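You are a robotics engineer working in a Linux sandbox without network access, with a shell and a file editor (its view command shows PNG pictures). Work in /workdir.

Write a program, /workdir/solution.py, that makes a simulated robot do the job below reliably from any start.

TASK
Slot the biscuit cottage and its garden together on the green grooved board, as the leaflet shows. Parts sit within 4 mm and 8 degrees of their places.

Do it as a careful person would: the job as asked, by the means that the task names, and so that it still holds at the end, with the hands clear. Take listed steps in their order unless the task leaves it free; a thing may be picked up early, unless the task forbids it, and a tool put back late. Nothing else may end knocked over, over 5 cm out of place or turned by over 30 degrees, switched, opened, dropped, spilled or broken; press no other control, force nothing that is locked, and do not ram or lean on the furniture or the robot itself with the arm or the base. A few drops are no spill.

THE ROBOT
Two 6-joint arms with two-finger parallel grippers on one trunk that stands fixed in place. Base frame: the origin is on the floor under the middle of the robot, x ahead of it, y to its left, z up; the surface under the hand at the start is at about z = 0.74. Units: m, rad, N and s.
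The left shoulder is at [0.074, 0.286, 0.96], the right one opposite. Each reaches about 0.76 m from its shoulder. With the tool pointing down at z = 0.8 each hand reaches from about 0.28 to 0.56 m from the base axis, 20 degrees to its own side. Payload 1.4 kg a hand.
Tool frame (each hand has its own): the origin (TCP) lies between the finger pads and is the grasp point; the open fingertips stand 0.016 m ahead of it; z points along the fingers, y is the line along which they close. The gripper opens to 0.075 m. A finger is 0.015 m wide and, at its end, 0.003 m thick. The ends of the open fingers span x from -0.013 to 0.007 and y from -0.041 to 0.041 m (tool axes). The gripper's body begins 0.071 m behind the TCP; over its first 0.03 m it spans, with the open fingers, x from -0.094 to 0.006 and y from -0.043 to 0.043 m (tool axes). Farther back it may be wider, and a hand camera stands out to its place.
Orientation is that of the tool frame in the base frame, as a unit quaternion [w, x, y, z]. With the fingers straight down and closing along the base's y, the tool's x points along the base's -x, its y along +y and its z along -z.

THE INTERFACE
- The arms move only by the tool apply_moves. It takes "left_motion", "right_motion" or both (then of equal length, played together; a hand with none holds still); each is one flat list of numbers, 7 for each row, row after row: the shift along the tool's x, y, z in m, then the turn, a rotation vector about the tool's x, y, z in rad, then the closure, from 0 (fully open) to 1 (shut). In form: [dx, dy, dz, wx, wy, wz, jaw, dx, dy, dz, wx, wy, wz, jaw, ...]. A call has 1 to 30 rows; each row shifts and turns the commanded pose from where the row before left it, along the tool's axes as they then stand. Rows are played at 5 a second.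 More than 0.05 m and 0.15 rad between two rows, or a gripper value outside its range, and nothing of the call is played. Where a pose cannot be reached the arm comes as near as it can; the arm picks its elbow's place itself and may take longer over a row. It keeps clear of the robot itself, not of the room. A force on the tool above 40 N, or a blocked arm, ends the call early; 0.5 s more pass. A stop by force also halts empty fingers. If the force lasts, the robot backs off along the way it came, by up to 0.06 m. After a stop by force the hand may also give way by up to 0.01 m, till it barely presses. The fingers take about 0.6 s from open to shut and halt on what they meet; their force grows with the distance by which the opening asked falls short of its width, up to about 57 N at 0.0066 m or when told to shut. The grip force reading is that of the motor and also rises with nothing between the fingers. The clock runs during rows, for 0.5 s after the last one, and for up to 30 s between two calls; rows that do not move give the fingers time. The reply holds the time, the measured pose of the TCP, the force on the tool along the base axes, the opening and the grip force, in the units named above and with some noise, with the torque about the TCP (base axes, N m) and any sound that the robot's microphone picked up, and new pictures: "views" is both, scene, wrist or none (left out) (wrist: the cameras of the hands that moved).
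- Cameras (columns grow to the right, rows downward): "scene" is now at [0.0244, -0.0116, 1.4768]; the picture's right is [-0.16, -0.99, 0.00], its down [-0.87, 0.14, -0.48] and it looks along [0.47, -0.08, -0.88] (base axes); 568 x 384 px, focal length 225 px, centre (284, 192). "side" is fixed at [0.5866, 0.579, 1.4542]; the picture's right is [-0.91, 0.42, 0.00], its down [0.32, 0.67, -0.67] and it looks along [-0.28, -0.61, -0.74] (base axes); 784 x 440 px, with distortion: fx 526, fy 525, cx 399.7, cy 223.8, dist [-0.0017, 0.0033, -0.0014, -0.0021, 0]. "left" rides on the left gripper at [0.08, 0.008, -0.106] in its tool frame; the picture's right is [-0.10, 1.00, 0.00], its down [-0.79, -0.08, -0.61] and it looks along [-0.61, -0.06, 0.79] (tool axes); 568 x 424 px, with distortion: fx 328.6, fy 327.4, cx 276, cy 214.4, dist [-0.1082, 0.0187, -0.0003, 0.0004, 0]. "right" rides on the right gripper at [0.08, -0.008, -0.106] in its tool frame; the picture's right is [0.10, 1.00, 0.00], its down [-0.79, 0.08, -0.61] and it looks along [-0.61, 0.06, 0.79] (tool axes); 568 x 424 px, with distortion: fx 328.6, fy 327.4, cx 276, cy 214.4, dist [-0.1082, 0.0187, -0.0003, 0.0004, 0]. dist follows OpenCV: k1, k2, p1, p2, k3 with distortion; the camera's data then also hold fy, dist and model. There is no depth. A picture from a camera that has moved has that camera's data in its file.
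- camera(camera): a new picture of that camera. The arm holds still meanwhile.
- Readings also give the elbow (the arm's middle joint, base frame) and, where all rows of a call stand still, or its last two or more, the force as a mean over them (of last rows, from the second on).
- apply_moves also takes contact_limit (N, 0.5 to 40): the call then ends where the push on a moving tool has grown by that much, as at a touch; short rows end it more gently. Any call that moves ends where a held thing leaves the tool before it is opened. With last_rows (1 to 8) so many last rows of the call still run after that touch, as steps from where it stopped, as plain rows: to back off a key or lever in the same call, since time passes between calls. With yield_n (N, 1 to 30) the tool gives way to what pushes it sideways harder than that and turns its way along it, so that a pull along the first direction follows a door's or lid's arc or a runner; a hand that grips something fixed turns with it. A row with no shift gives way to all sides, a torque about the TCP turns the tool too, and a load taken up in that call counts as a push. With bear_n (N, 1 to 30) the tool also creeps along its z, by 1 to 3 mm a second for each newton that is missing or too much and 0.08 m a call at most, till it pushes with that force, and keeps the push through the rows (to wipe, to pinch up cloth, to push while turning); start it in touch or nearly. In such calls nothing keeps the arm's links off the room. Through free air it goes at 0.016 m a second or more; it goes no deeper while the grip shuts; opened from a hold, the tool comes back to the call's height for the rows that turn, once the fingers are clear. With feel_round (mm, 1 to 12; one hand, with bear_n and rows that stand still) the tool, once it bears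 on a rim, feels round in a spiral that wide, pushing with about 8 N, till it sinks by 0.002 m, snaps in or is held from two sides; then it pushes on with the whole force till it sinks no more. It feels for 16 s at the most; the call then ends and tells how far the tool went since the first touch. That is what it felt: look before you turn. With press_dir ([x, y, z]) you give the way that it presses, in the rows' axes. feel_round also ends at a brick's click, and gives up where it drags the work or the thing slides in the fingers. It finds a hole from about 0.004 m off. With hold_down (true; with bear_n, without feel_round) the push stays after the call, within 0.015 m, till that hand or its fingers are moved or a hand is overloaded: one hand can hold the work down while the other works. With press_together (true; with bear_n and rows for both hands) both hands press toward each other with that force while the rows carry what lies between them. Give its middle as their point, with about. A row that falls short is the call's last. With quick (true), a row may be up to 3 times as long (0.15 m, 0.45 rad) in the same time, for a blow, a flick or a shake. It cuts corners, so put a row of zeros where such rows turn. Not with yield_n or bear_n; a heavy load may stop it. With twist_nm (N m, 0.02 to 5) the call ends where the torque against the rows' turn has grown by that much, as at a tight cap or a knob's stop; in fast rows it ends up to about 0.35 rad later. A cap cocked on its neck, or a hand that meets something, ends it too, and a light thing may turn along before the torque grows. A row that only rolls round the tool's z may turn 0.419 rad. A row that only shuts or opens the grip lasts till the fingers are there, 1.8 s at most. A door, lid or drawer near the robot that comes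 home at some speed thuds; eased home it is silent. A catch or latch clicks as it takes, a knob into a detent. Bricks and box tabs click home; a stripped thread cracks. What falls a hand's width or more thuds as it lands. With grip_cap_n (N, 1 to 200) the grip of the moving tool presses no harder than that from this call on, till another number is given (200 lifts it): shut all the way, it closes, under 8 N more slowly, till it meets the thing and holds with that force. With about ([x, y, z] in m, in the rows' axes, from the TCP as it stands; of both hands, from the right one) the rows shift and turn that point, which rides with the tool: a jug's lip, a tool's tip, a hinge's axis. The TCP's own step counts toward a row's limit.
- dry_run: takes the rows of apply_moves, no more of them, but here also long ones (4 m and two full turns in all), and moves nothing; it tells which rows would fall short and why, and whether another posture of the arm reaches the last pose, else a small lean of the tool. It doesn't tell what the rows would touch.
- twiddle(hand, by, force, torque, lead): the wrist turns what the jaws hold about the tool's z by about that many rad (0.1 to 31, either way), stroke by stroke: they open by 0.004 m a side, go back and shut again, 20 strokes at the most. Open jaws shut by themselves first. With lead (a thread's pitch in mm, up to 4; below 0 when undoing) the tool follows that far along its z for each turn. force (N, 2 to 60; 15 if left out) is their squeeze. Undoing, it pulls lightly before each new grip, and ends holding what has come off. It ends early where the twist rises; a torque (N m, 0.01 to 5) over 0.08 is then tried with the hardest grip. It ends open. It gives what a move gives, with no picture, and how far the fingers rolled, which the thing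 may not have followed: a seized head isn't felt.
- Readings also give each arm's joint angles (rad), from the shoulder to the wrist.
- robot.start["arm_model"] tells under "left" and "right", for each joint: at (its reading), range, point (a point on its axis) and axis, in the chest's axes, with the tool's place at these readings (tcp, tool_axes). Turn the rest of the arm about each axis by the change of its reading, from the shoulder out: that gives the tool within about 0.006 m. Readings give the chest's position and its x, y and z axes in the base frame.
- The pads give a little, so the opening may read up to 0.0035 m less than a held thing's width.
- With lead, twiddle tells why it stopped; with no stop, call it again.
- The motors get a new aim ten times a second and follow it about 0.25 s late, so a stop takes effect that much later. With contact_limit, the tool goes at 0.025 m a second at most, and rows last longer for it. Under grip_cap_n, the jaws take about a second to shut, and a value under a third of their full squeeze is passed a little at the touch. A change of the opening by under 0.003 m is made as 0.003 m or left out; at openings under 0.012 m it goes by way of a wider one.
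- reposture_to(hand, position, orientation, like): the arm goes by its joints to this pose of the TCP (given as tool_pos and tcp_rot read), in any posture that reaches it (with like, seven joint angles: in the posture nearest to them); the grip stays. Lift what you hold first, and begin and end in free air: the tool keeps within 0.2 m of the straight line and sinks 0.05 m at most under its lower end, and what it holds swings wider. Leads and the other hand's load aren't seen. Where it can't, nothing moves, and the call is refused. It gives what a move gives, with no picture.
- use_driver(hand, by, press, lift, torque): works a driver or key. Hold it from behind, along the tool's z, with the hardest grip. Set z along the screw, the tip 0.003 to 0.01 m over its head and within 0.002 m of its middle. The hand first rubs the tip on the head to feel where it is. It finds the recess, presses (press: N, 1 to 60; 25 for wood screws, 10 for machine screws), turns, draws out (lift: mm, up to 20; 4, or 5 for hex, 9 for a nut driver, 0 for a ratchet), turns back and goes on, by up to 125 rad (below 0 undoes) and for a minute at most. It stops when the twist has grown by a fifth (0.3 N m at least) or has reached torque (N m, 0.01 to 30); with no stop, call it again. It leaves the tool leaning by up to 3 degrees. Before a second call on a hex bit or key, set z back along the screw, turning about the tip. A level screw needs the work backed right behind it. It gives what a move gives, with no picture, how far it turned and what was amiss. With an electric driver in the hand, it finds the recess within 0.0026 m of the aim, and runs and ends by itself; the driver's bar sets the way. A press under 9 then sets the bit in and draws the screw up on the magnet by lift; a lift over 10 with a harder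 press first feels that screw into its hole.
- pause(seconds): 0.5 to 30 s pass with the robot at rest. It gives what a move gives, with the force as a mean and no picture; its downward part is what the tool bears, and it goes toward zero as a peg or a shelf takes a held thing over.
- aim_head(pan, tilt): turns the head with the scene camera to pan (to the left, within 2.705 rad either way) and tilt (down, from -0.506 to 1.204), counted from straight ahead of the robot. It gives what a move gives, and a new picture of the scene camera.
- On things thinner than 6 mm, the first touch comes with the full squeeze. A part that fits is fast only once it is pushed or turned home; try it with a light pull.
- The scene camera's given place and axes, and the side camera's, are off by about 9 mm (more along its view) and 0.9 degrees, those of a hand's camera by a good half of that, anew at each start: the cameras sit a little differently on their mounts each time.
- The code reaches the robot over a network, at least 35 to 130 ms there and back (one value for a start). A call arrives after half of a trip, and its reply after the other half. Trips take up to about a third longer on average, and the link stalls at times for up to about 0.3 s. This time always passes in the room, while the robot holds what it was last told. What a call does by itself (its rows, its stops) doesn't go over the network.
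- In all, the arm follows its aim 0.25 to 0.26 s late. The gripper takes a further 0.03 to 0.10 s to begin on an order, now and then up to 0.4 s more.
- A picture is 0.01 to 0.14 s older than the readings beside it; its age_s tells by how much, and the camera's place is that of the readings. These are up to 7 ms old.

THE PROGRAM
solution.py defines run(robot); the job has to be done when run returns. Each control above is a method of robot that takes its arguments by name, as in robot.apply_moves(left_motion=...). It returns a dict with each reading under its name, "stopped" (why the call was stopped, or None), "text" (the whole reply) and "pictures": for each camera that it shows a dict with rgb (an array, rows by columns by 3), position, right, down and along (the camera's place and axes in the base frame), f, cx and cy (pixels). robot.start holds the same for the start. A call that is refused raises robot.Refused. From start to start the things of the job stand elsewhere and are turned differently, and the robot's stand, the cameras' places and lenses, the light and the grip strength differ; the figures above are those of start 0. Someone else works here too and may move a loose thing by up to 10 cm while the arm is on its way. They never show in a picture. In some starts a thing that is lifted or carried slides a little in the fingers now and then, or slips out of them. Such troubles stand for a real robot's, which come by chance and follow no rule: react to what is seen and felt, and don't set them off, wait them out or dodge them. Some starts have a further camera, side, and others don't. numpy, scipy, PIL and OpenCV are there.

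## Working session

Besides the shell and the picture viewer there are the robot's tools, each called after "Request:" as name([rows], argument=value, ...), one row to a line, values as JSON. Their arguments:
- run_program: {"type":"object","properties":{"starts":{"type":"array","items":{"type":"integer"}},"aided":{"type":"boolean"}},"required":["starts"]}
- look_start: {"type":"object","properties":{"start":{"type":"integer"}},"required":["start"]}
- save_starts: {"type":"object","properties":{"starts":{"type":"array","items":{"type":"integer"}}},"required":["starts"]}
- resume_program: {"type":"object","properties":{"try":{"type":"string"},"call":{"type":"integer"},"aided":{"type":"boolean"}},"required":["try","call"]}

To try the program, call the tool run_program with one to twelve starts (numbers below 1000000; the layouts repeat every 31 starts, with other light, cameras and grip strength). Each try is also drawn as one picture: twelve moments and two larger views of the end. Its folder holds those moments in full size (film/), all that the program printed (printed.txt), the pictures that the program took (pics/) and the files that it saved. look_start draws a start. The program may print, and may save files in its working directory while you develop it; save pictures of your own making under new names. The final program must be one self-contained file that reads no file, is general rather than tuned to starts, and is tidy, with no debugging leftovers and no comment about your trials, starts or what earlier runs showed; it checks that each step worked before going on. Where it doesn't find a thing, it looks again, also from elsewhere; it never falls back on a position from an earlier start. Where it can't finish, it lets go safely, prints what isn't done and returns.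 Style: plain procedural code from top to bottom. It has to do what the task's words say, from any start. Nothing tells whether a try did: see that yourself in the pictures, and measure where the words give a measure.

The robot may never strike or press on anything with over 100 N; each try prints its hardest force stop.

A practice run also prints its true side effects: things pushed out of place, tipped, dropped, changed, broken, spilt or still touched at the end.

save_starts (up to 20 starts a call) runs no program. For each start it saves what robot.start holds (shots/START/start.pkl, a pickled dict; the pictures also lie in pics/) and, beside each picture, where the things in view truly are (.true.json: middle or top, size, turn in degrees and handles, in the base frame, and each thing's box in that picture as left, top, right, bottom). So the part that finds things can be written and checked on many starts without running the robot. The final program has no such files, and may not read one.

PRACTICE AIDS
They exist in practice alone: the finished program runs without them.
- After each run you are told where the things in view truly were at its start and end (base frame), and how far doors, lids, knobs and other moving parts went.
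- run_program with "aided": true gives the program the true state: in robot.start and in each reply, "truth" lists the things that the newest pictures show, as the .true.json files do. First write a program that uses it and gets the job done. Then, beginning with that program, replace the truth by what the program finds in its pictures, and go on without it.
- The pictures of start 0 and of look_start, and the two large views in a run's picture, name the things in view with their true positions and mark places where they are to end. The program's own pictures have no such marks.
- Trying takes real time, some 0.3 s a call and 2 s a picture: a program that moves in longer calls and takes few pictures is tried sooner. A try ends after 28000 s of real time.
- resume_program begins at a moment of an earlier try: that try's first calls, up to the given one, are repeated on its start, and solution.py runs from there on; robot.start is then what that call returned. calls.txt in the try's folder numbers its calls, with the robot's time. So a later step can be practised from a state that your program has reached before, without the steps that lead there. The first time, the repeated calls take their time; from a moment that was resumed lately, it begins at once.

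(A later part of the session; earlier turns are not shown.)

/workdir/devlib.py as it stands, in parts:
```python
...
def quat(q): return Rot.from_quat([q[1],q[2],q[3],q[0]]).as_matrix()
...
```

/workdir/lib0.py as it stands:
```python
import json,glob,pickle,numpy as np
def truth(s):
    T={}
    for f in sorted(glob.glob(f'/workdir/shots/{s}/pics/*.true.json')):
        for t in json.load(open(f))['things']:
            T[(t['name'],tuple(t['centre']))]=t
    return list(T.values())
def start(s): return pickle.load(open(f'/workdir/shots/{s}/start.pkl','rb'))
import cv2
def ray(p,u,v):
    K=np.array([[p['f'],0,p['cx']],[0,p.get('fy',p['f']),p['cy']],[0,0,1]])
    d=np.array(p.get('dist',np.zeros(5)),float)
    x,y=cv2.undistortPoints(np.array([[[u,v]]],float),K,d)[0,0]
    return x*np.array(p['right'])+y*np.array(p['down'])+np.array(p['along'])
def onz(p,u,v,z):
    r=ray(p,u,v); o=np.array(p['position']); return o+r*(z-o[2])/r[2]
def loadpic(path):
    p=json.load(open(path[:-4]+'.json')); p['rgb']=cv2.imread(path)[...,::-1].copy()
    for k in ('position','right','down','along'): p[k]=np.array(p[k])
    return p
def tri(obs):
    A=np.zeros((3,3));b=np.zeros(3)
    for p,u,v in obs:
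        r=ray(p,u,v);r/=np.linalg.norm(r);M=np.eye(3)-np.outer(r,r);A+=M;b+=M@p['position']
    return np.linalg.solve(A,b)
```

View /workdir/v/a.png

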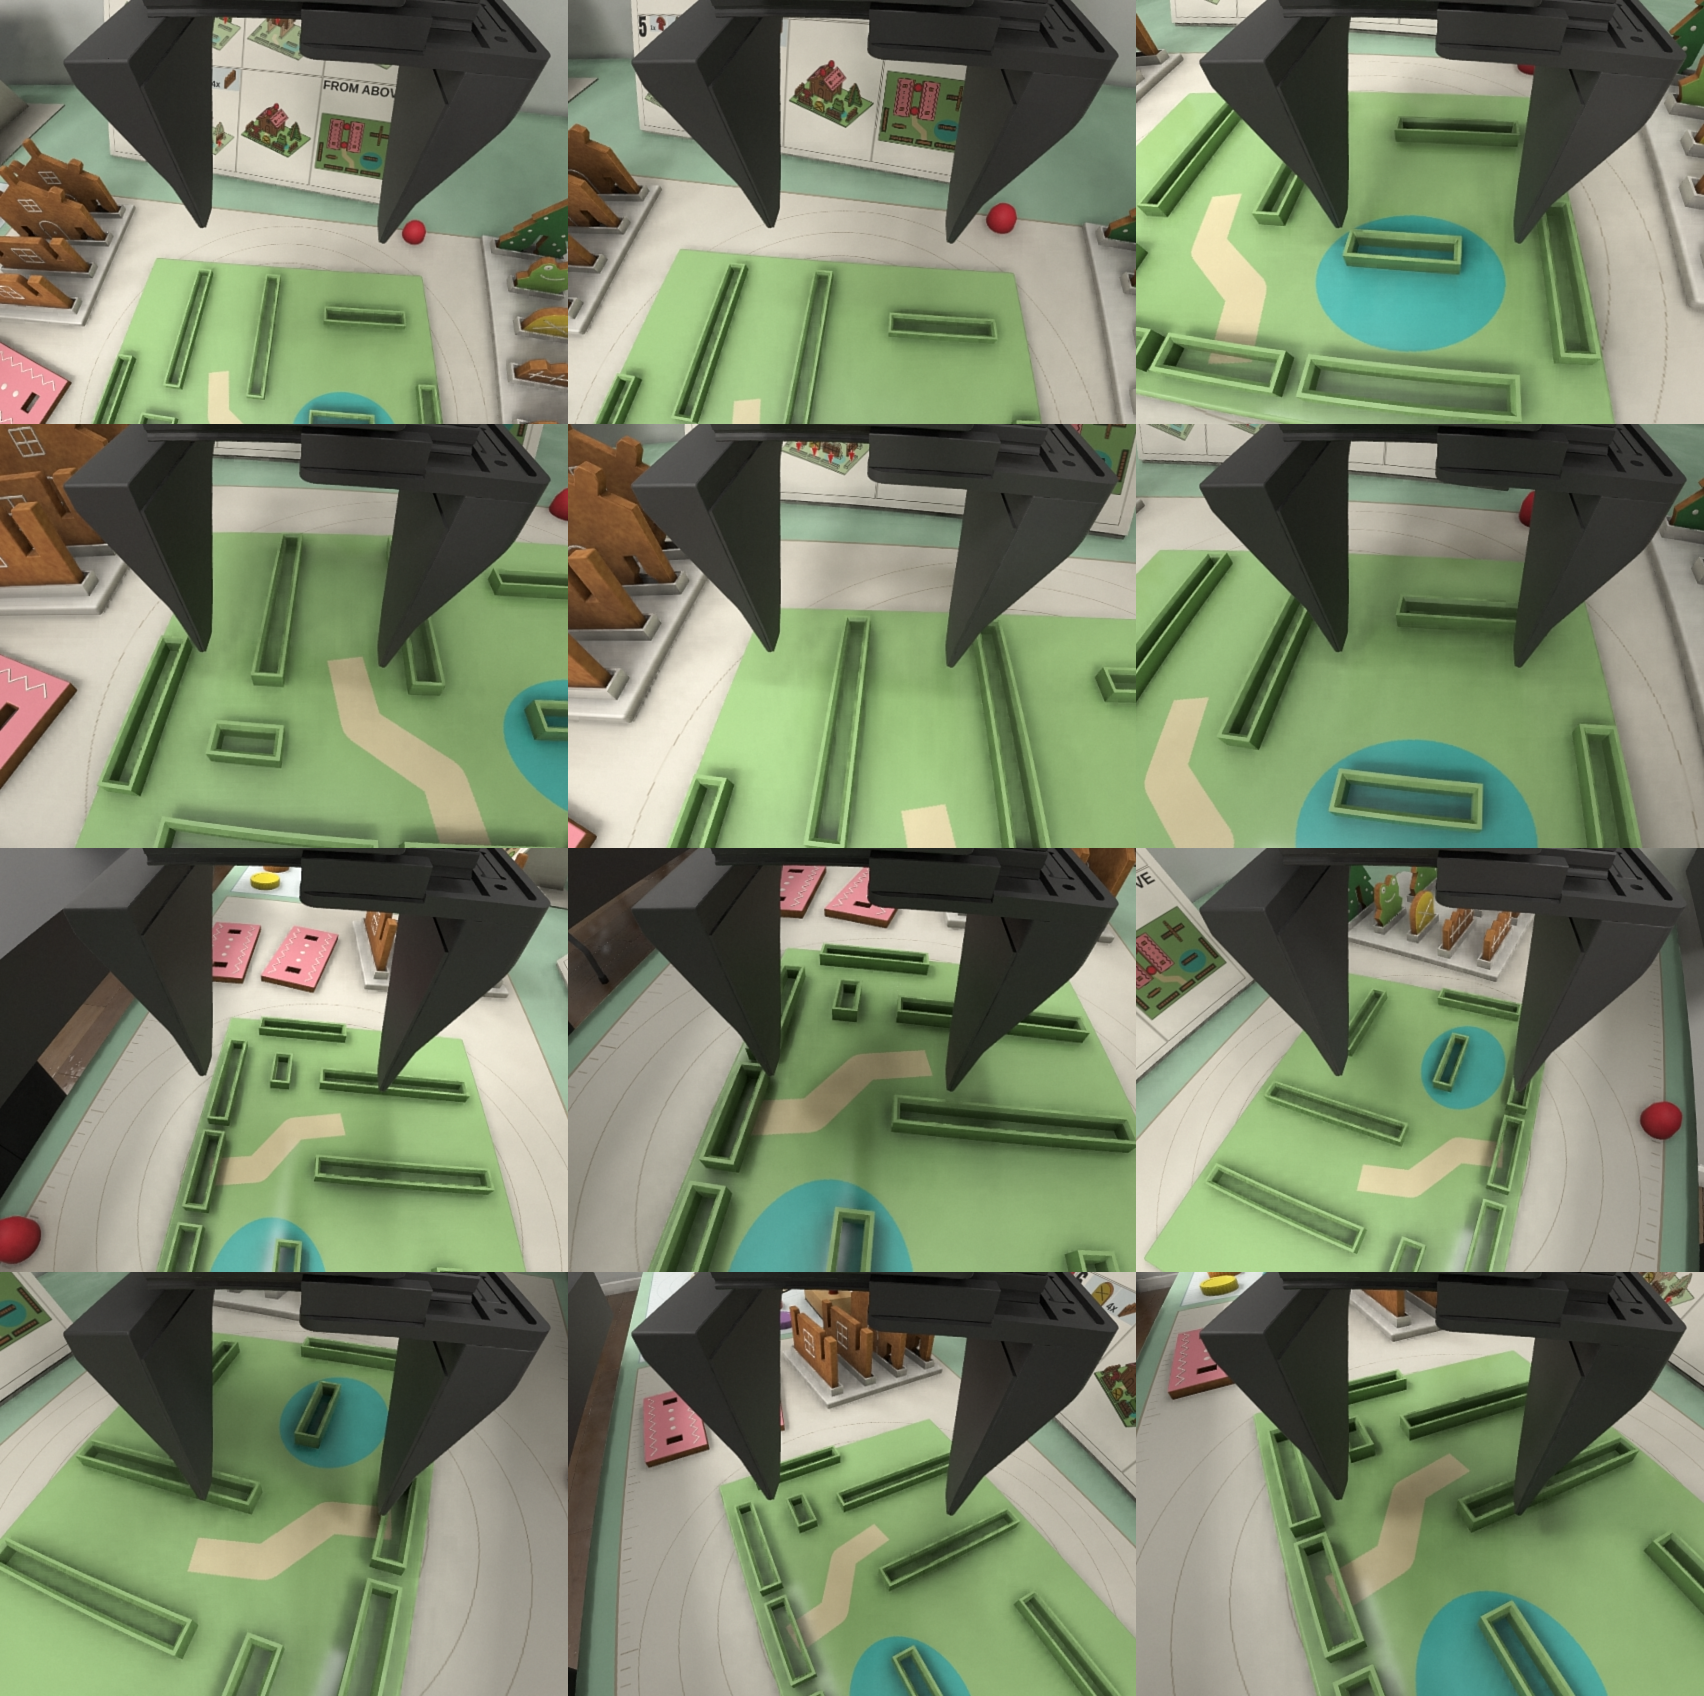

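View /workdir/v/b.png

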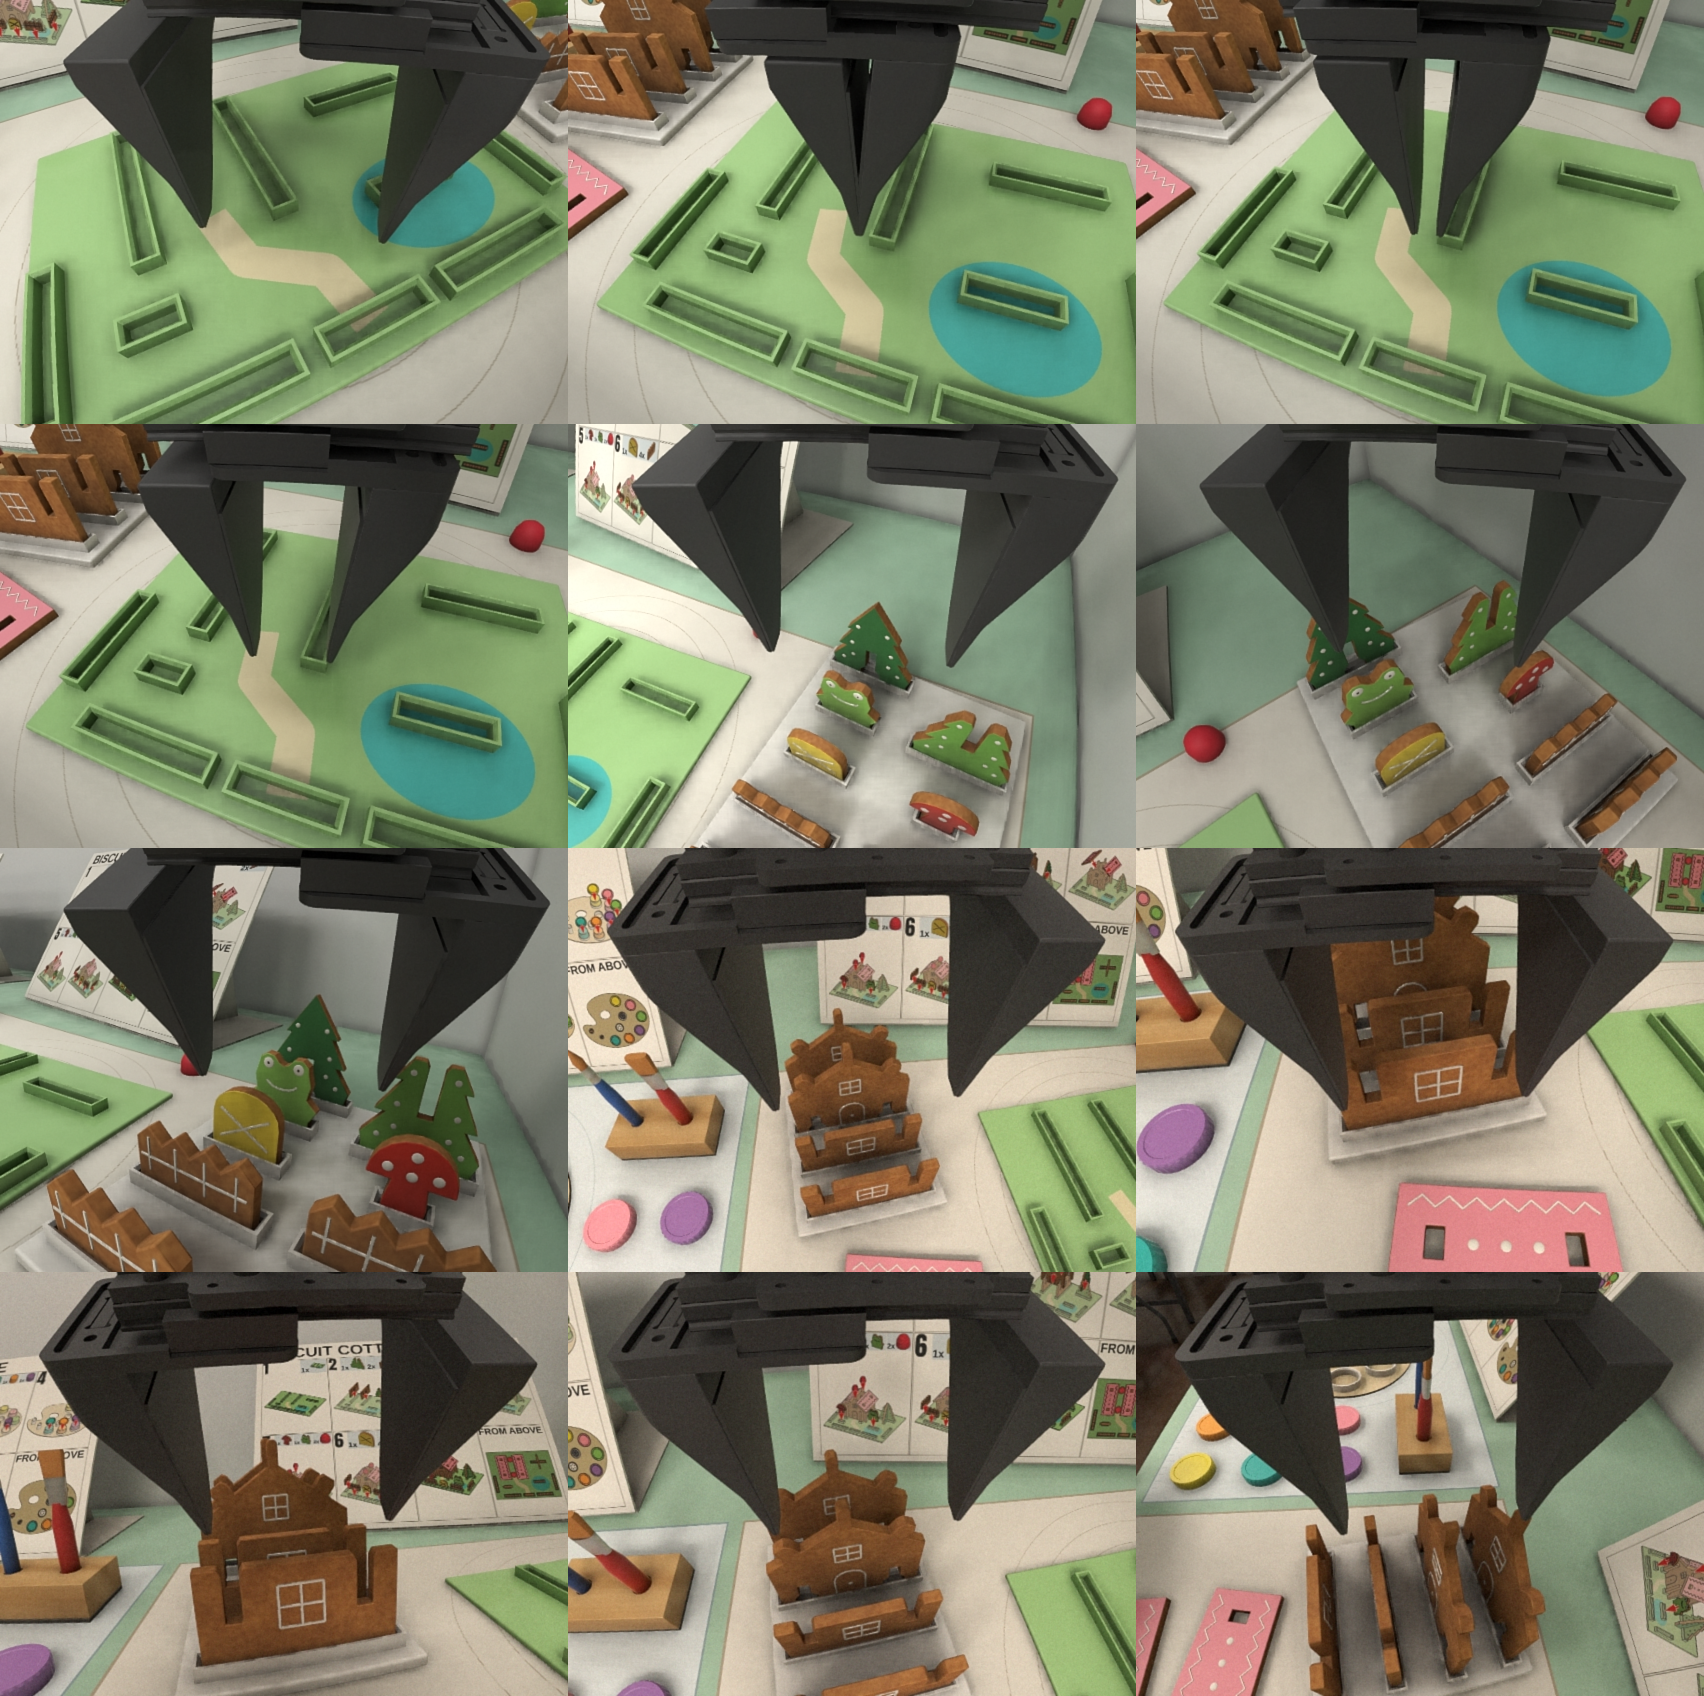

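```bash
cd /workdir; cat > kinfit.py <<'E'
from lib0 import *
from devlib import quat
from scipy.spatial.transform import Rotation as Rot
from scipy.optimize import least_squares
D=[]
for f in glob.glob('runs/00[56]*/log.pkl'):
    for r in pickle.load(open(f,'rb')):
        for h in ('left','right'): D.append((h,np.array(r[h+'_joint angles']),np.array(r[h+'_tool_pos']),quat(r[h+'_tcp_rot'])))
for s in range(31):
    r=start(s)
    for h in ('left','right'): D.append((h,np.array(r[h+'_joint angles']),np.array(r[h+'_tool_pos']),quat(r[h+'_tcp_rot'])))
def fk(m,q):
    R=np.eye(3);t=np.zeros(3)
    for i in range(7):
        a=np.array(m['axis'][i]);p=np.array(m['point'][i])
        Ri=Rot.from_rotvec(a*(q[i]-m['at'][i])).as_matrix()
        t=t+R@(p-Ri@p);R=R@Ri
    return R@m['tcp']+t+[0,0,.96],R@np.array(m['tool_axes']).T
for s in (0,3,7):
  M=start(s)['arm_model']
  e=np.array([fk(M[h],q)[0]-p for h,q,p,R in D]); print(s,np.abs(e).max(0),e.std(0))
  for h in M:
    m=M[h];P=np.array(m['point']);A=np.array(m['axis']);T=np.array(m['tool_axes'])
    def dist(i,j): 
        d=P[j]-P[i]; 
        c=np.cross(A[i],A[j])
        return abs(d@c)/np.linalg.norm(c) if np.linalg.norm(c)>.1 else np.linalg.norm(d-(d@A[i])*A[i])
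    print(h,[round(dist(*k),4) for k in ((0,1),(1,3),(3,4),(4,5),(5,6))],T@(m['tcp']-P[6]),T@(m['tcp']-P[5]), T@A[6])
    q=np.array([0,0,0,np.pi/2,0,np.pi/2,0]);print(np.round(fk(m,q)[0],4),fk(m,q)[1].round(3).tolist())
E
python3 kinfit.py
```

```text
0 [0.00065595 0.00065149 0.000624  ] [0.00024237 0.0002542  0.00024585]
left [np.float64(0.02), np.float64(0.264), np.float64(0.2523), np.float64(0.074), np.float64(0.0)] [ 4.3974180e-02 -8.6730000e-05  1.3097408e-01] [0.07179006 0.02798655 0.16626478] [ 3.5420000e-05 -2.0400000e-06 -9.9990853e-01]
[0.5654 0.3    1.2399] [[-0.0, -0.0, 1.0], [-0.0, 1.0, 0.0], [-1.0, -0.0, -0.0]]
right [np.float64(0.02), np.float64(0.2639), np.float64(0.2523), np.float64(0.074), np.float64(0.0)] [4.4043390e-02 4.2460000e-05 1.3099441e-01] [ 0.08170947 -0.01170317  0.16631343] [1.67900000e-05 5.98000000e-06 1.00006005e+00]
[ 0.5653 -0.3001  1.24  ] [[-0.0, 0.0, 1.0], [-0.0, 1.0, -0.0], [-1.0, -0.0, -0.0]]
3 [0.00067985 0.0006791  0.0006528 ] [0.00023862 0.00025511 0.00024511]
left [np.float64(0.02), np.float64(0.264), np.float64(0.2522), np.float64(0.0739), np.float64(0.0)] [ 4.3969500e-02 -1.0960000e-05  1.3093237e-01] [ 0.08146242 -0.01237651  0.16630236] [-7.1280000e-05 -1.9580000e-05 -9.9992438e-01]
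[0.5652 0.3    1.24  ] [[-0.0, -0.0, 1.0], [0.0, 1.0, 0.0], [-1.0, -0.0, -0.0]]
right [np.float64(0.02), np.float64(0.264), np.float64(0.2522), np.float64(0.074), np.float64(0.0)] [ 4.4044190e-02 -2.1390000e-05  1.3095801e-01] [ 0.083483   -0.00157313  0.16630557] [7.00000000e-07 1.10000000e-07 1.00005021e+00]
[ 0.5653 -0.3     1.24  ] [[0.0, 0.0, 1.0], [0.0, 1.0, -0.0], [-1.0, 0.0, 0.0]]
7 [0.00070305 0.00064904 0.00071482] [0.00024098 0.00025294 0.00024652]
left [np.float64(0.02), np.float64(0.264), np.float64(0.2523), np.float64(0.074), np.float64(0.0)] [ 4.406879e-02 -4.225000e-05  1.310824e-01] [ 0.08115455 -0.0136131   0.16639831] [-3.33000000e-06  6.44300000e-05 -1.00009926e+00]
[0.5654 0.3    1.2399] [[-0.0, -0.0, 1.0], [-0.0, 1.0, 0.0], [-1.0, -0.0, -0.0]]
right [np.float64(0.02), np.float64(0.264), np.float64(0.2522), np.float64(0.074), np.float64(0.0)] [ 4.3969510e-02 -4.2300000e-05  1.3102294e-01] [ 0.08305021 -0.00567908  0.16635352] [ 6.7600000e-06 -1.5860000e-05  9.9996394e-01]
[ 0.5653 -0.3     1.24  ] [[-0.0, 0.0, 1.0], [0.0, 1.0, -0.0], [-1.0, 0.0, -0.0]]
```

```bash
cd /workdir; python3 -c "
import cv2,glob,numpy as np,pickle
L=pickle.load(open('runs/006_start5/log.pkl','rb'))
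im=lambda i,c='right':L[i]['pictures'][c]['rgb'][::-1,::-1,::-1]
z=lambda a:cv2.resize(a,None,fx=4,fy=4,interpolation=cv2.INTER_CUBIC)
cv2.imwrite('v/a.png',np.vstack([z(im(4)[210:424,100:500]),z(im(10)[210:424,60:460])]))
"
```

```text
(no output)
```

View /workdir/v/a.png

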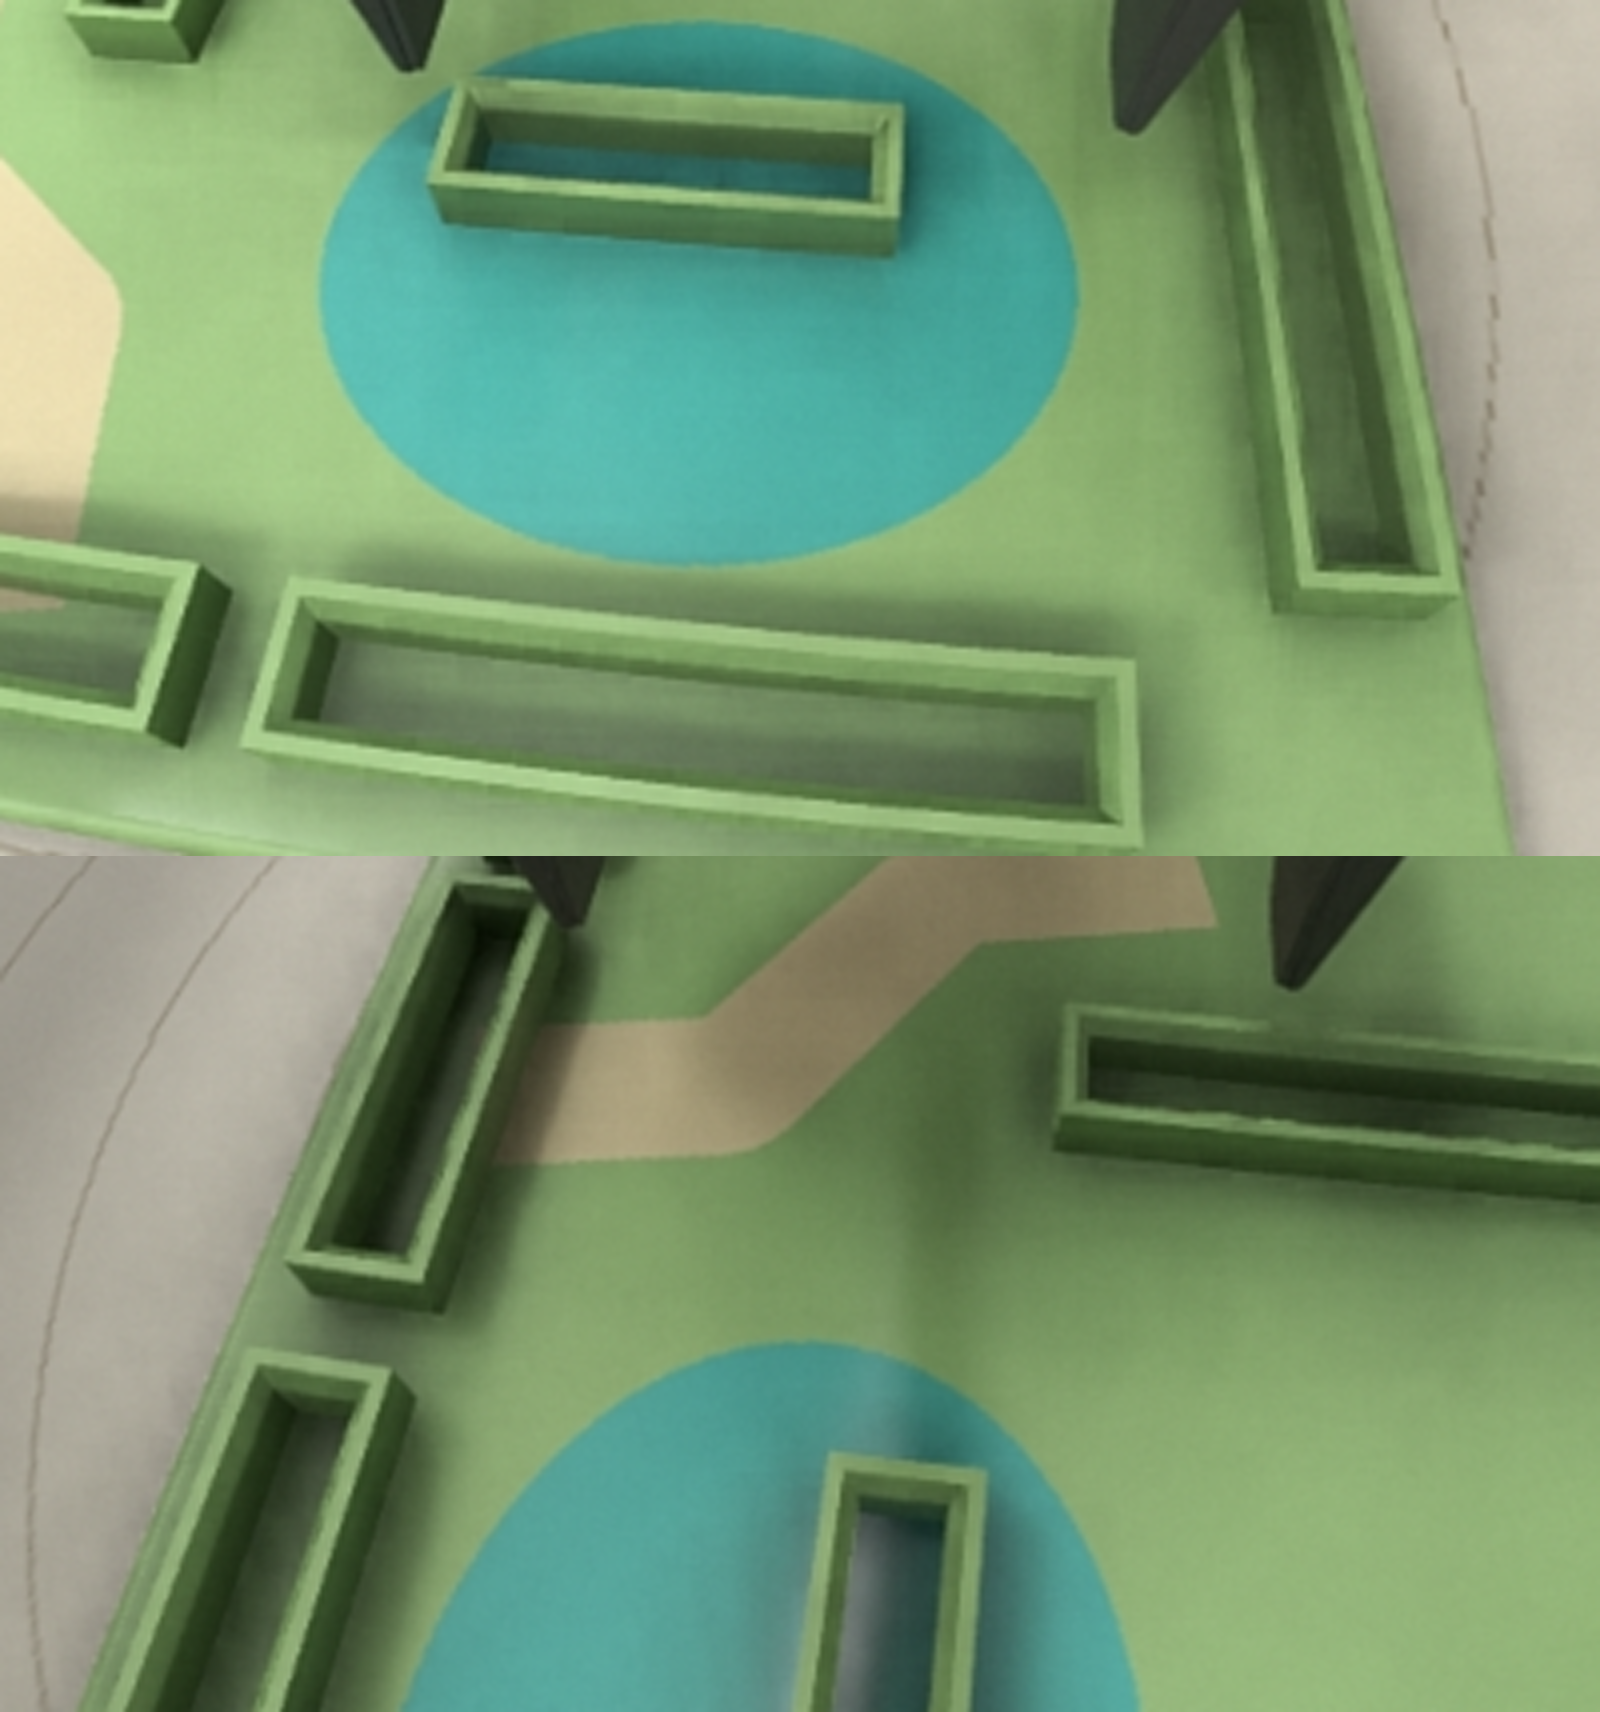

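```bash
cd /workdir; cat > rect0.py <<'E'
from lib0 import *
p=start(2)['pictures']['left']
cv2.imwrite('v/b.png',cv2.resize(p['rgb'][::-1,::-1,::-1][150:340,220:520],None,fx=5,fy=5,interpolation=cv2.INTER_CUBIC))
E
python3 rect0.py
```

```text
(no output)
```

View /workdir/v/b.png

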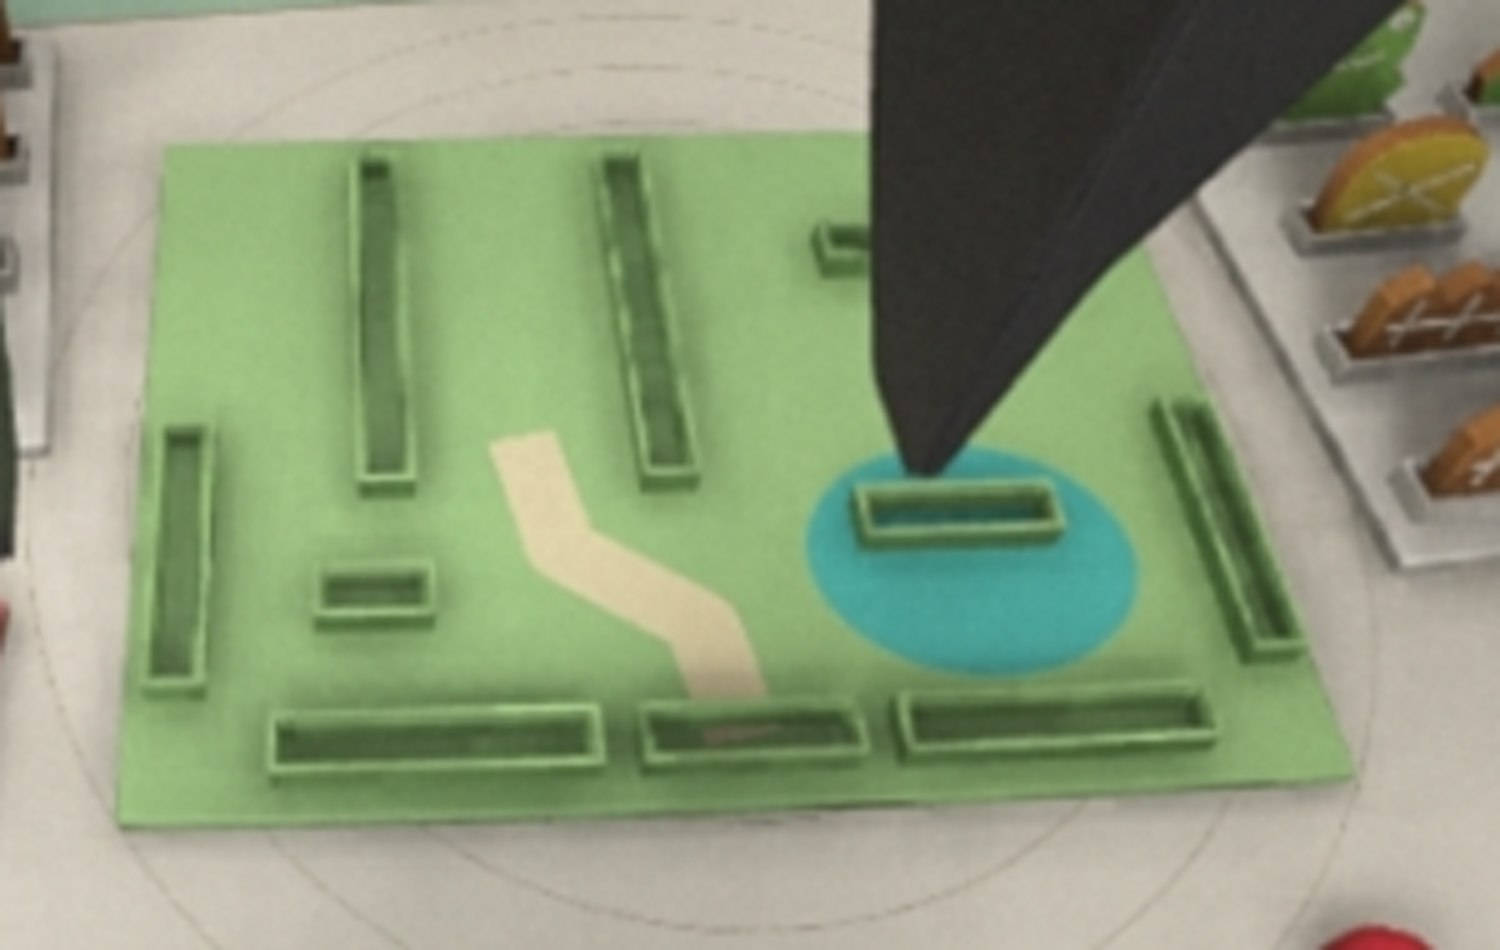

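```bash
cd /workdir; cat > rect0.py <<'E'
from lib0 import *
p=start(2)['pictures']['left']
def uv(X,Y): return (567-((X+.5)/5-.5+220),423-((Y+.5)/5-.5+150))
# 4th corner from the lines
l=lambda a,b:np.cross([*a,1],[*b,1])
c=np.cross(l((165,146),(860,131)),l((1353,772),(1145,255)));c=c[:2]/c[2]
img=np.array([uv(165,146),uv(*c),uv(1353,772),uv(119,820)])
obj=np.array([[-.145,.1075,.004],[.145,.1075,.004],[.145,-.1075,.004],[-.145,-.1075,.004]])
K=np.array([[p['f'],0,p['cx']],[0,p['fy'],p['cy']],[0,0,1]])
ok,r,t=cv2.solvePnP(obj,img,K,p['dist'],flags=cv2.SOLVEPNP_IPPE)
print(cv2.projectPoints(obj,r,t,K,p['dist'])[0][:,0]-img)
R=cv2.Rodrigues(r)[0];q=dict(p,position=(-R.T@t)[:,0],right=R[0],down=R[1],along=R[2]);print(q['position'],R)
def P(z,*pts): 
    a=np.array([onz(q,*uv(*x),z)[:2]*1000 for x in pts]); return a.round(1).tolist(),a.mean(0).round(1)
for n,pts in dict(wl=[(348,150),(400,150),(415,482),(358,484)],wr=[(597,148),(643,148),(699,476),(641,478)],fl=[(155,420),(213,420),(205,686),(141,688)],toad=[(312,563),(432,560),(435,614),(314,617)],
 f1=[(270,709),(600,703),(606,764),(267,771)],gate=[(638,701),(855,696),(872,754),(645,760)],f2=[(893,691),(1195,683),(1219,738),(905,750)],fr=[(1155,396),(1208,395),(1308,650),(1248,652)],frog=[(850,482),(1052,477),(1068,528),(862,533)],tree=[(815,220),(822,258)]).items(): print(n,P(.014,*pts))
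print('path',P(.004,(489,442),(553,430),(590,528),(735,603),(768,700),(692,700),(670,640),(532,565)))
print('pond',P(.004,(806,545),(1139,575),(1000,677),(950,445)))
E
python3 rect0.py
```

```text
[[-180.2276888   -25.22802758]
 [ 181.10975313  -29.84360616]
 [ 254.95035788   21.92628061]
 [-263.94833439   34.98215112]]
[ 0.0822257  -0.38905255 -0.19636196] [[ 0.99989626 -0.01130747 -0.00892221]
 [-0.00386885  0.38583537 -0.92255954]
 [ 0.01387431  0.92249835  0.38575159]]
wl ([[95.4, 273.1], [73.5, 272.8], [73.2, -13.0], [88.1, -14.0]], array([ 82.5, 129.7]))
wr ([[-9.9, 274.7], [-29.4, 274.5], [-1.5, -10.6], [13.9, -11.5]], array([ -6.7, 131.8]))
fl ([[145.7, 22.9], [129.3, 22.9], [119.6, -101.8], [133.2, -102.6]], array([132. , -39.6]))
toad ([[98.7, -52.6], [69.9, -51.4], [70.0, -74.5], [97.4, -75.6]], array([ 84. , -63.5]))
f1 ([[105.3, -109.7], [36.5, -108.0], [37.8, -127.9], [104.8, -129.7]], array([  71.1, -118.8]))
gate ([[28.5, -107.4], [-17.6, -106.7], [-16.0, -126.0], [29.9, -126.8]], array([   6.2, -116.7]))
f2 ([[-26.2, -105.2], [-92.9, -104.8], [-89.5, -123.7], [-23.1, -124.9]], array([ -57.9, -114.6]))
fr ([[-145.1, 34.7], [-161.6, 35.0], [-124.5, -93.8], [-110.3, -93.9]], array([-135.4,  -29.5]))
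frog ([[-40.7, -14.5], [-95.6, -13.0], [-89.8, -39.3], [-36.9, -40.3]], array([-65.7, -26.8]))
tree ([[-80.6, 185.3], [-73.5, 146.3]], array([-77.1, 165.8]))
path ([[54.0, -9.7], [36.6, -3.1], [32.8, -53.5], [4.8, -85.9], [5.0, -121.0], [20.2, -120.7], [21.3, -99.8], [47.9, -69.7]], array([ 27.8, -70.4]))
pond ([[-16.6, -62.0], [-90.2, -77.1], [-44.6, -114.6], [-66.4, -13.2]], array([-54.5, -66.7]))
```

```bash
cd /workdir; sed -i 's/SOLVEPNP_IPPE/SOLVEPNP_SQPNP/' rect0.py; python3 rect0.py
```

```text
[[-0.35942785  0.13047447]
 [ 0.2020289   0.02914892]
 [-0.08319731  0.0719214 ]
 [ 0.28260961 -0.27691645]]
[-0.08760861 -0.24892149  0.36469383] [[-9.99691878e-01  1.92395834e-02  1.56840187e-02]
 [ 2.48223484e-02  7.74033720e-01  6.32657610e-01]
 [ 3.21095215e-05  6.32851988e-01 -7.74272794e-01]]
wl ([[-89.2, 93.7], [-73.7, 93.2], [-74.1, -23.9], [-88.5, -24.1]], array([-81.4,  34.7]))
wr ([[-15.1, 92.1], [-1.4, 91.7], [-2.1, -24.5], [-16.9, -24.5]], array([-8.9, 33.7]))
fl ([[-141.0, -2.8], [-125.9, -3.2], [-125.2, -78.9], [-140.1, -79.1]], array([-133.,  -41.]))
toad ([[-100.2, -46.6], [-70.9, -46.6], [-70.9, -61.5], [-99.8, -61.4]], array([-85.4, -54. ]))
f1 ([[-110.0, -85.0], [-34.0, -85.8], [-34.2, -100.7], [-110.5, -100.2]], array([-72.2, -92.9]))
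gate ([[-25.2, -85.6], [25.5, -86.4], [26.6, -100.8], [-25.3, -100.1]], array([  0.4, -93.2]))
f2 ([[34.7, -85.5], [107.7, -87.1], [109.0, -101.2], [34.3, -100.2]], array([ 71.4, -93.5]))
fr ([[124.5, -4.0], [139.4, -4.2], [138.9, -80.2], [123.6, -79.8]], array([131.6, -42. ]))
frog ([[36.1, -27.7], [88.9, -28.2], [88.8, -43.5], [36.1, -42.7]], array([ 62.5, -35.5]))
tree ([[44.5, 61.4], [43.7, 47.0]], array([44.1, 54.2]))
path ([[-53.7, -5.5], [-36.4, -2.2], [-29.8, -32.8], [3.8, -55.6], [7.6, -81.9], [-10.5, -81.2], [-13.7, -65.1], [-45.5, -43.1]], array([-22.3, -45.9]))
pond ([[24.5, -39.8], [108.4, -52.2], [65.2, -78.4], [69.0, -10.8]], array([ 66.8, -45.3]))
```

```bash
cd /workdir; cat > kin.py <<'E'
import numpy as np
SH={'left':np.array([.06,.3,.96]),'right':np.array([.06,-.3,.96])}
def ik(h,p,R):
    """joint angles in the right arm's sense and the margin (rad-like) to the limits"""
    w=p-.044*R[:,0]-.1663*R[:,2]-SH[h]
    q1=np.arctan2(w[1],w[0]); rad=np.array([np.cos(q1),np.sin(q1),0]); lat=np.array([-rad[1],rad[0],0])
    z=R[:,2]; pit=np.arctan2(-z[2],z@rad); q5=np.arcsin(np.clip(z@lat,-1,1))
    r=np.hypot(w[0],w[1])-.02-.074*np.cos(pit); v=w[2]+.074*np.sin(pit)
    d=np.hypot(r,v); a,b=.264,.2522
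    c=np.clip((a*a+b*b-d*d)/(2*a*b),-1,1); inner=np.arccos(c)
    q2=np.pi/2-np.arctan2(v,r)-np.arccos(np.clip((a*a+d*d-b*b)/(2*a*d),-1,1))
    q3=np.pi-inner+.2402
    q4=pit-q2-q3+np.pi/2
    x0=-np.sin(pit)*rad-np.cos(pit)*np.array([0,0,1.])
    q6=np.arctan2(np.cross(x0,R[:,0])@z,x0@R[:,0])
    return np.array([q1,q2,q3,q4,q5,q6]),d
def margin(h,p,R):
    q,d=ik(h,p,R)
    return min((a for a in ((.5162-d)*5,1.536-abs(q[3]),1.536-abs(q[4]),2.059-abs(q[5]),3.054-q[2],q[1]+1.536,2.059-q[1])))
E
cat > reach0.py <<'E'
from lib0 import *
from kin import *
from devlib import quat,Rot
L=pickle.load(open('runs/006_start5/log.pkl','rb'))
for i in (9,28,33):
  for h in SH: print(ik(h,np.array(L[i][h+'_tool_pos']),quat(L[i][h+'_tcp_rot']))[0].round(3),L[i][h+'_joint angles'])
Rz=lambda a:Rot.from_euler('z',a,degrees=True).as_matrix()
Ry=lambda a:Rot.from_euler('y',a,degrees=True).as_matrix()
DOWN=np.diag([-1.,1,-1])
TG={'wall':[(-81,34,90),(-9,34,90)],'gable':[(-45,-2,0),(-45,70,0)],'cleft':[(84,54,0)],'point':[(84,54,90)],'frog':[(62,-36,0)],'toad':[(-85,-54,0)],'gate':[(0,-93,0)],'fence':[(-132,-42,90),(132,-42,90),(-72,-93,0),(72,-93,0)]}
leans=sorted(range(-70,71,5),key=abs)
def ok(h,c,yaw,lean):
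    return [f for f in (0,180) if min(margin(h,c+[0,0,dz],Rz(yaw+f)@Ry(lean)@DOWN) for dz in (0,.04))>.04]
def minlean(*poses):
    for l in leans:
        for h in SH:
            if all(ok(h,c,y,l) for c,y in poses): return f'{h[0]}{l}'
    return 'XXX'
for s in range(31):
    T=truth(s);b=[t for t in T if t['name'].startswith('groov')][0]
    out=[]
    for n,tg in TG.items():
        ps=sorted([t for t in T if t['name'].startswith(n)],key=lambda t:t['centre'][0])
        for t,g in zip(ps,tg):
            H=t['size'][2]-(.025 if n=='gable' else .012)
            pk=(np.array([*t['centre'][:2],.748+H]),t['yaw'])
            c=np.array(b['centre'])+Rz(b['yaw'])@[g[0]/1e3,g[1]/1e3,0];c[2]=.744+H
            pl=(c,b['yaw']+g[2])
            m=minlean(pk,pl)
            if m=='XXX': m='X('+minlean(pk)+','+minlean(pl)+')'
            out.append(n[:2]+':'+m)
    print(s,b['centre'][:2],b['yaw'],' '.join(o for o in out if o[4:]!='0'))
E
python3 reach0.py
```

```text
[0.207 0.062 1.77  1.298 0.016 0.203] [-0.208, 0.061, 0.0, 1.77, 1.299, 1.587, -0.202]
[ 0.879  0.676  1.411  1.057  0.002 -0.681] [0.878, 0.675, 0.0, 1.412, 1.058, 1.569, -0.681]
[0.208 0.063 1.768 1.299 0.014 0.202] [-0.208, 0.063, 0.0, 1.768, 1.299, 1.585, -0.202]
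[ 0.057  0.495  1.33   1.314  0.01  -0.167] [0.058, 0.494, 0.0, 1.332, 1.312, 1.56, -0.168]
[ 5.000e-03  5.250e-01  1.451e+00  1.172e+00 -1.000e-03 -1.554e+00] [-0.005, 0.525, 0.0, 1.452, 1.173, 1.569, 1.553]
[ 0.057  0.494  1.33   1.31   0.01  -0.17 ] [0.058, 0.494, 0.0, 1.33, 1.309, 1.562, -0.168]
0 [0.317, 0.005] 93.0 fe:r-15 fe:r-10
1 [0.421, 0.026] 5.0 ga:X(XXX,l0) cl:r-35 po:r-45 fr:r-15 fe:r30 fe:r-10
2 [0.424, -0.014] -94.0 wa:l-10 ga:l30 to:r-5 fe:r-20
3 [0.361, -0.009] -13.0 cl:r-15 po:r-15
4 [0.517, -0.008] -91.0 wa:l-20 wa:X(XXX,l-30) ga:X(XXX,l5) ga:X(XXX,l55) cl:r20 po:X(XXX,r-25) to:r-25 fe:r-40 fe:r-10
5 [0.374, -0.005] -86.0 fe:r-5
6 [0.387, -0.078] 95.0 wa:l10 ga:X(XXX,r0) ga:X(XXX,r0) po:X(XXX,l0) fe:r-10 fe:r5
7 [0.467, -0.034] -86.0 wa:l-10 wa:l-20 ga:l-45 ga:X(XXX,r25) cl:r10 po:X(XXX,r-10) to:r-5 fe:r-15
8 [0.49, -0.138] -90.0 wa:l-35 wa:l-55 ga:X(XXX,r0) ga:X(XXX,r20) cl:X(XXX,r0) po:X(XXX,r-10) fr:X(XXX,r0) fe:r-5
9 [0.454, 0.017] 7.0 ga:X(XXX,l0) ga:X(XXX,l0) cl:r-40 po:X(XXX,l10) fr:r-20 fe:X(r0,l-50) fe:r-15
10 [0.494, -0.01] -84.0 wa:l-10 wa:l-25 ga:X(XXX,r10) ga:X(XXX,l20) cl:r20 po:r-20 to:r-15 fe:r-25
11 [0.507, -0.049] -96.0 wa:l-25 wa:l-35 ga:l35 ga:X(XXX,r-50) po:X(XXX,r-15) to:r-15 fe:r-30 fe:r-5
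12 [0.383, -0.037] -169.0 wa:l-20 wa:l-10 ga:l-10 ga:l15 to:r-15 fe:r15 fe:r-15
13 [0.46, -0.053] -98.0 wa:l-15 wa:l-25 ga:X(XXX,l0) ga:X(XXX,r-30) cl:r5 po:X(XXX,r-5) to:r-5 fe:r-20
14 [0.456, -0.052] -98.0 wa:l-15 wa:l-25 ga:l5 ga:X(XXX,r-30) po:X(XXX,r0) to:r-5 fe:r-20
15 [0.37, -0.053] -88.0 wa:l-5 ga:l-5
16 [0.472, 0.006] -89.0 wa:l-5 wa:l-15 ga:X(XXX,l-5) ga:X(XXX,l10) po:X(XXX,r-15) to:r-15 fe:r-30 fe:r-5
17 [0.481, 0.004] -92.0 wa:l-10 wa:X(XXX,l-20) ga:X(XXX,l0) ga:X(XXX,l25) cl:X(XXX,r0) po:X(XXX,r-15) fr:X(XXX,r0) to:r-20 fe:r-35 fe:r-10
18 [0.521, 0.039] 4.0 wa:X(XXX,l5) ga:X(XXX,l-10) ga:X(XXX,l0) cl:X(XXX,l-30) po:X(XXX,l45) fr:X(XXX,l-35) to:X(XXX,r0) ga:r-25 fe:X(r0,XXX) fe:r-30
19 [0.423, -0.048] 171.0 wa:l30 wa:l-20 ga:l-25 ga:X(XXX,r0) to:r-20 ga:r-10 fe:r-30 fe:r-25
20 [0.454, -0.048] -91.0 wa:l-10 wa:l-20 ga:l-10 ga:X(XXX,l15) po:r-5 fe:r-15
21 [0.379, -0.068] -95.0 wa:l-10 ga:l-15
22 [0.406, -0.025] -88.0 wa:l-5 ga:l-10 fe:r-5
23 [0.461, -0.059] 100.0 wa:l30 wa:l-15 ga:l-35 ga:l-25 po:X(XXX,l0) ga:r45 fe:r-5 fe:r-25 fe:X(r0,l-55) fe:r40
24 [0.39, -0.017] -4.0 ga:X(XXX,l0) cl:r-20 po:r-20 fe:r5
25 [0.437, -0.092] 178.0 wa:r-50 wa:l-30 ga:X(XXX,r-5) ga:X(XXX,r0) cl:r5 po:X(XXX,r0) to:r-15 ga:r-5 fe:r20 fe:r-20
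26 [0.408, 0.004] -163.0 wa:l-20 wa:l-5 ga:l-5 ga:l15 to:r-25 ga:r-10 fe:l-45 fe:r-25
27 [0.407, -0.077] 3.0 ga:l-5 ga:l-50 cl:r-15 po:r5
28 [0.339, -0.108] -94.0 wa:l-10 ga:l-15
29 [0.489, -0.004] -89.0 wa:l-10 wa:l-20 ga:X(XXX,l-10) ga:X(XXX,l25) cl:r5 po:X(XXX,r-20) to:r-20 fe:r-30 fe:r-5
30 [0.479, -0.064] -91.0 wa:l-20 wa:X(XXX,r-15) ga:X(XXX,r-15) ga:X(XXX,r25) cl:X(XXX,r0) po:X(XXX,r-10) fr:X(XXX,r0) to:r-5 fe:r-15
```

```bash
cd /workdir
python3 -c "
import cv2,glob,numpy as np,pickle
L=pickle.load(open('runs/006_start5/log.pkl','rb'))
im=lambda i,c='right':L[i]['pictures'][c]['rgb'][...,::-1]
g=lambda a:(np.clip(a/110.,0,1)**.8*255).astype('u1')
z=lambda a:cv2.resize(g(a),None,fx=3,fy=3,interpolation=cv2.INTER_CUBIC)
cv2.imwrite('v/a.png',np.vstack([z(im(16)[164:424]),z(im(22)[164:424])]))
"
```

```text
(no output)
```

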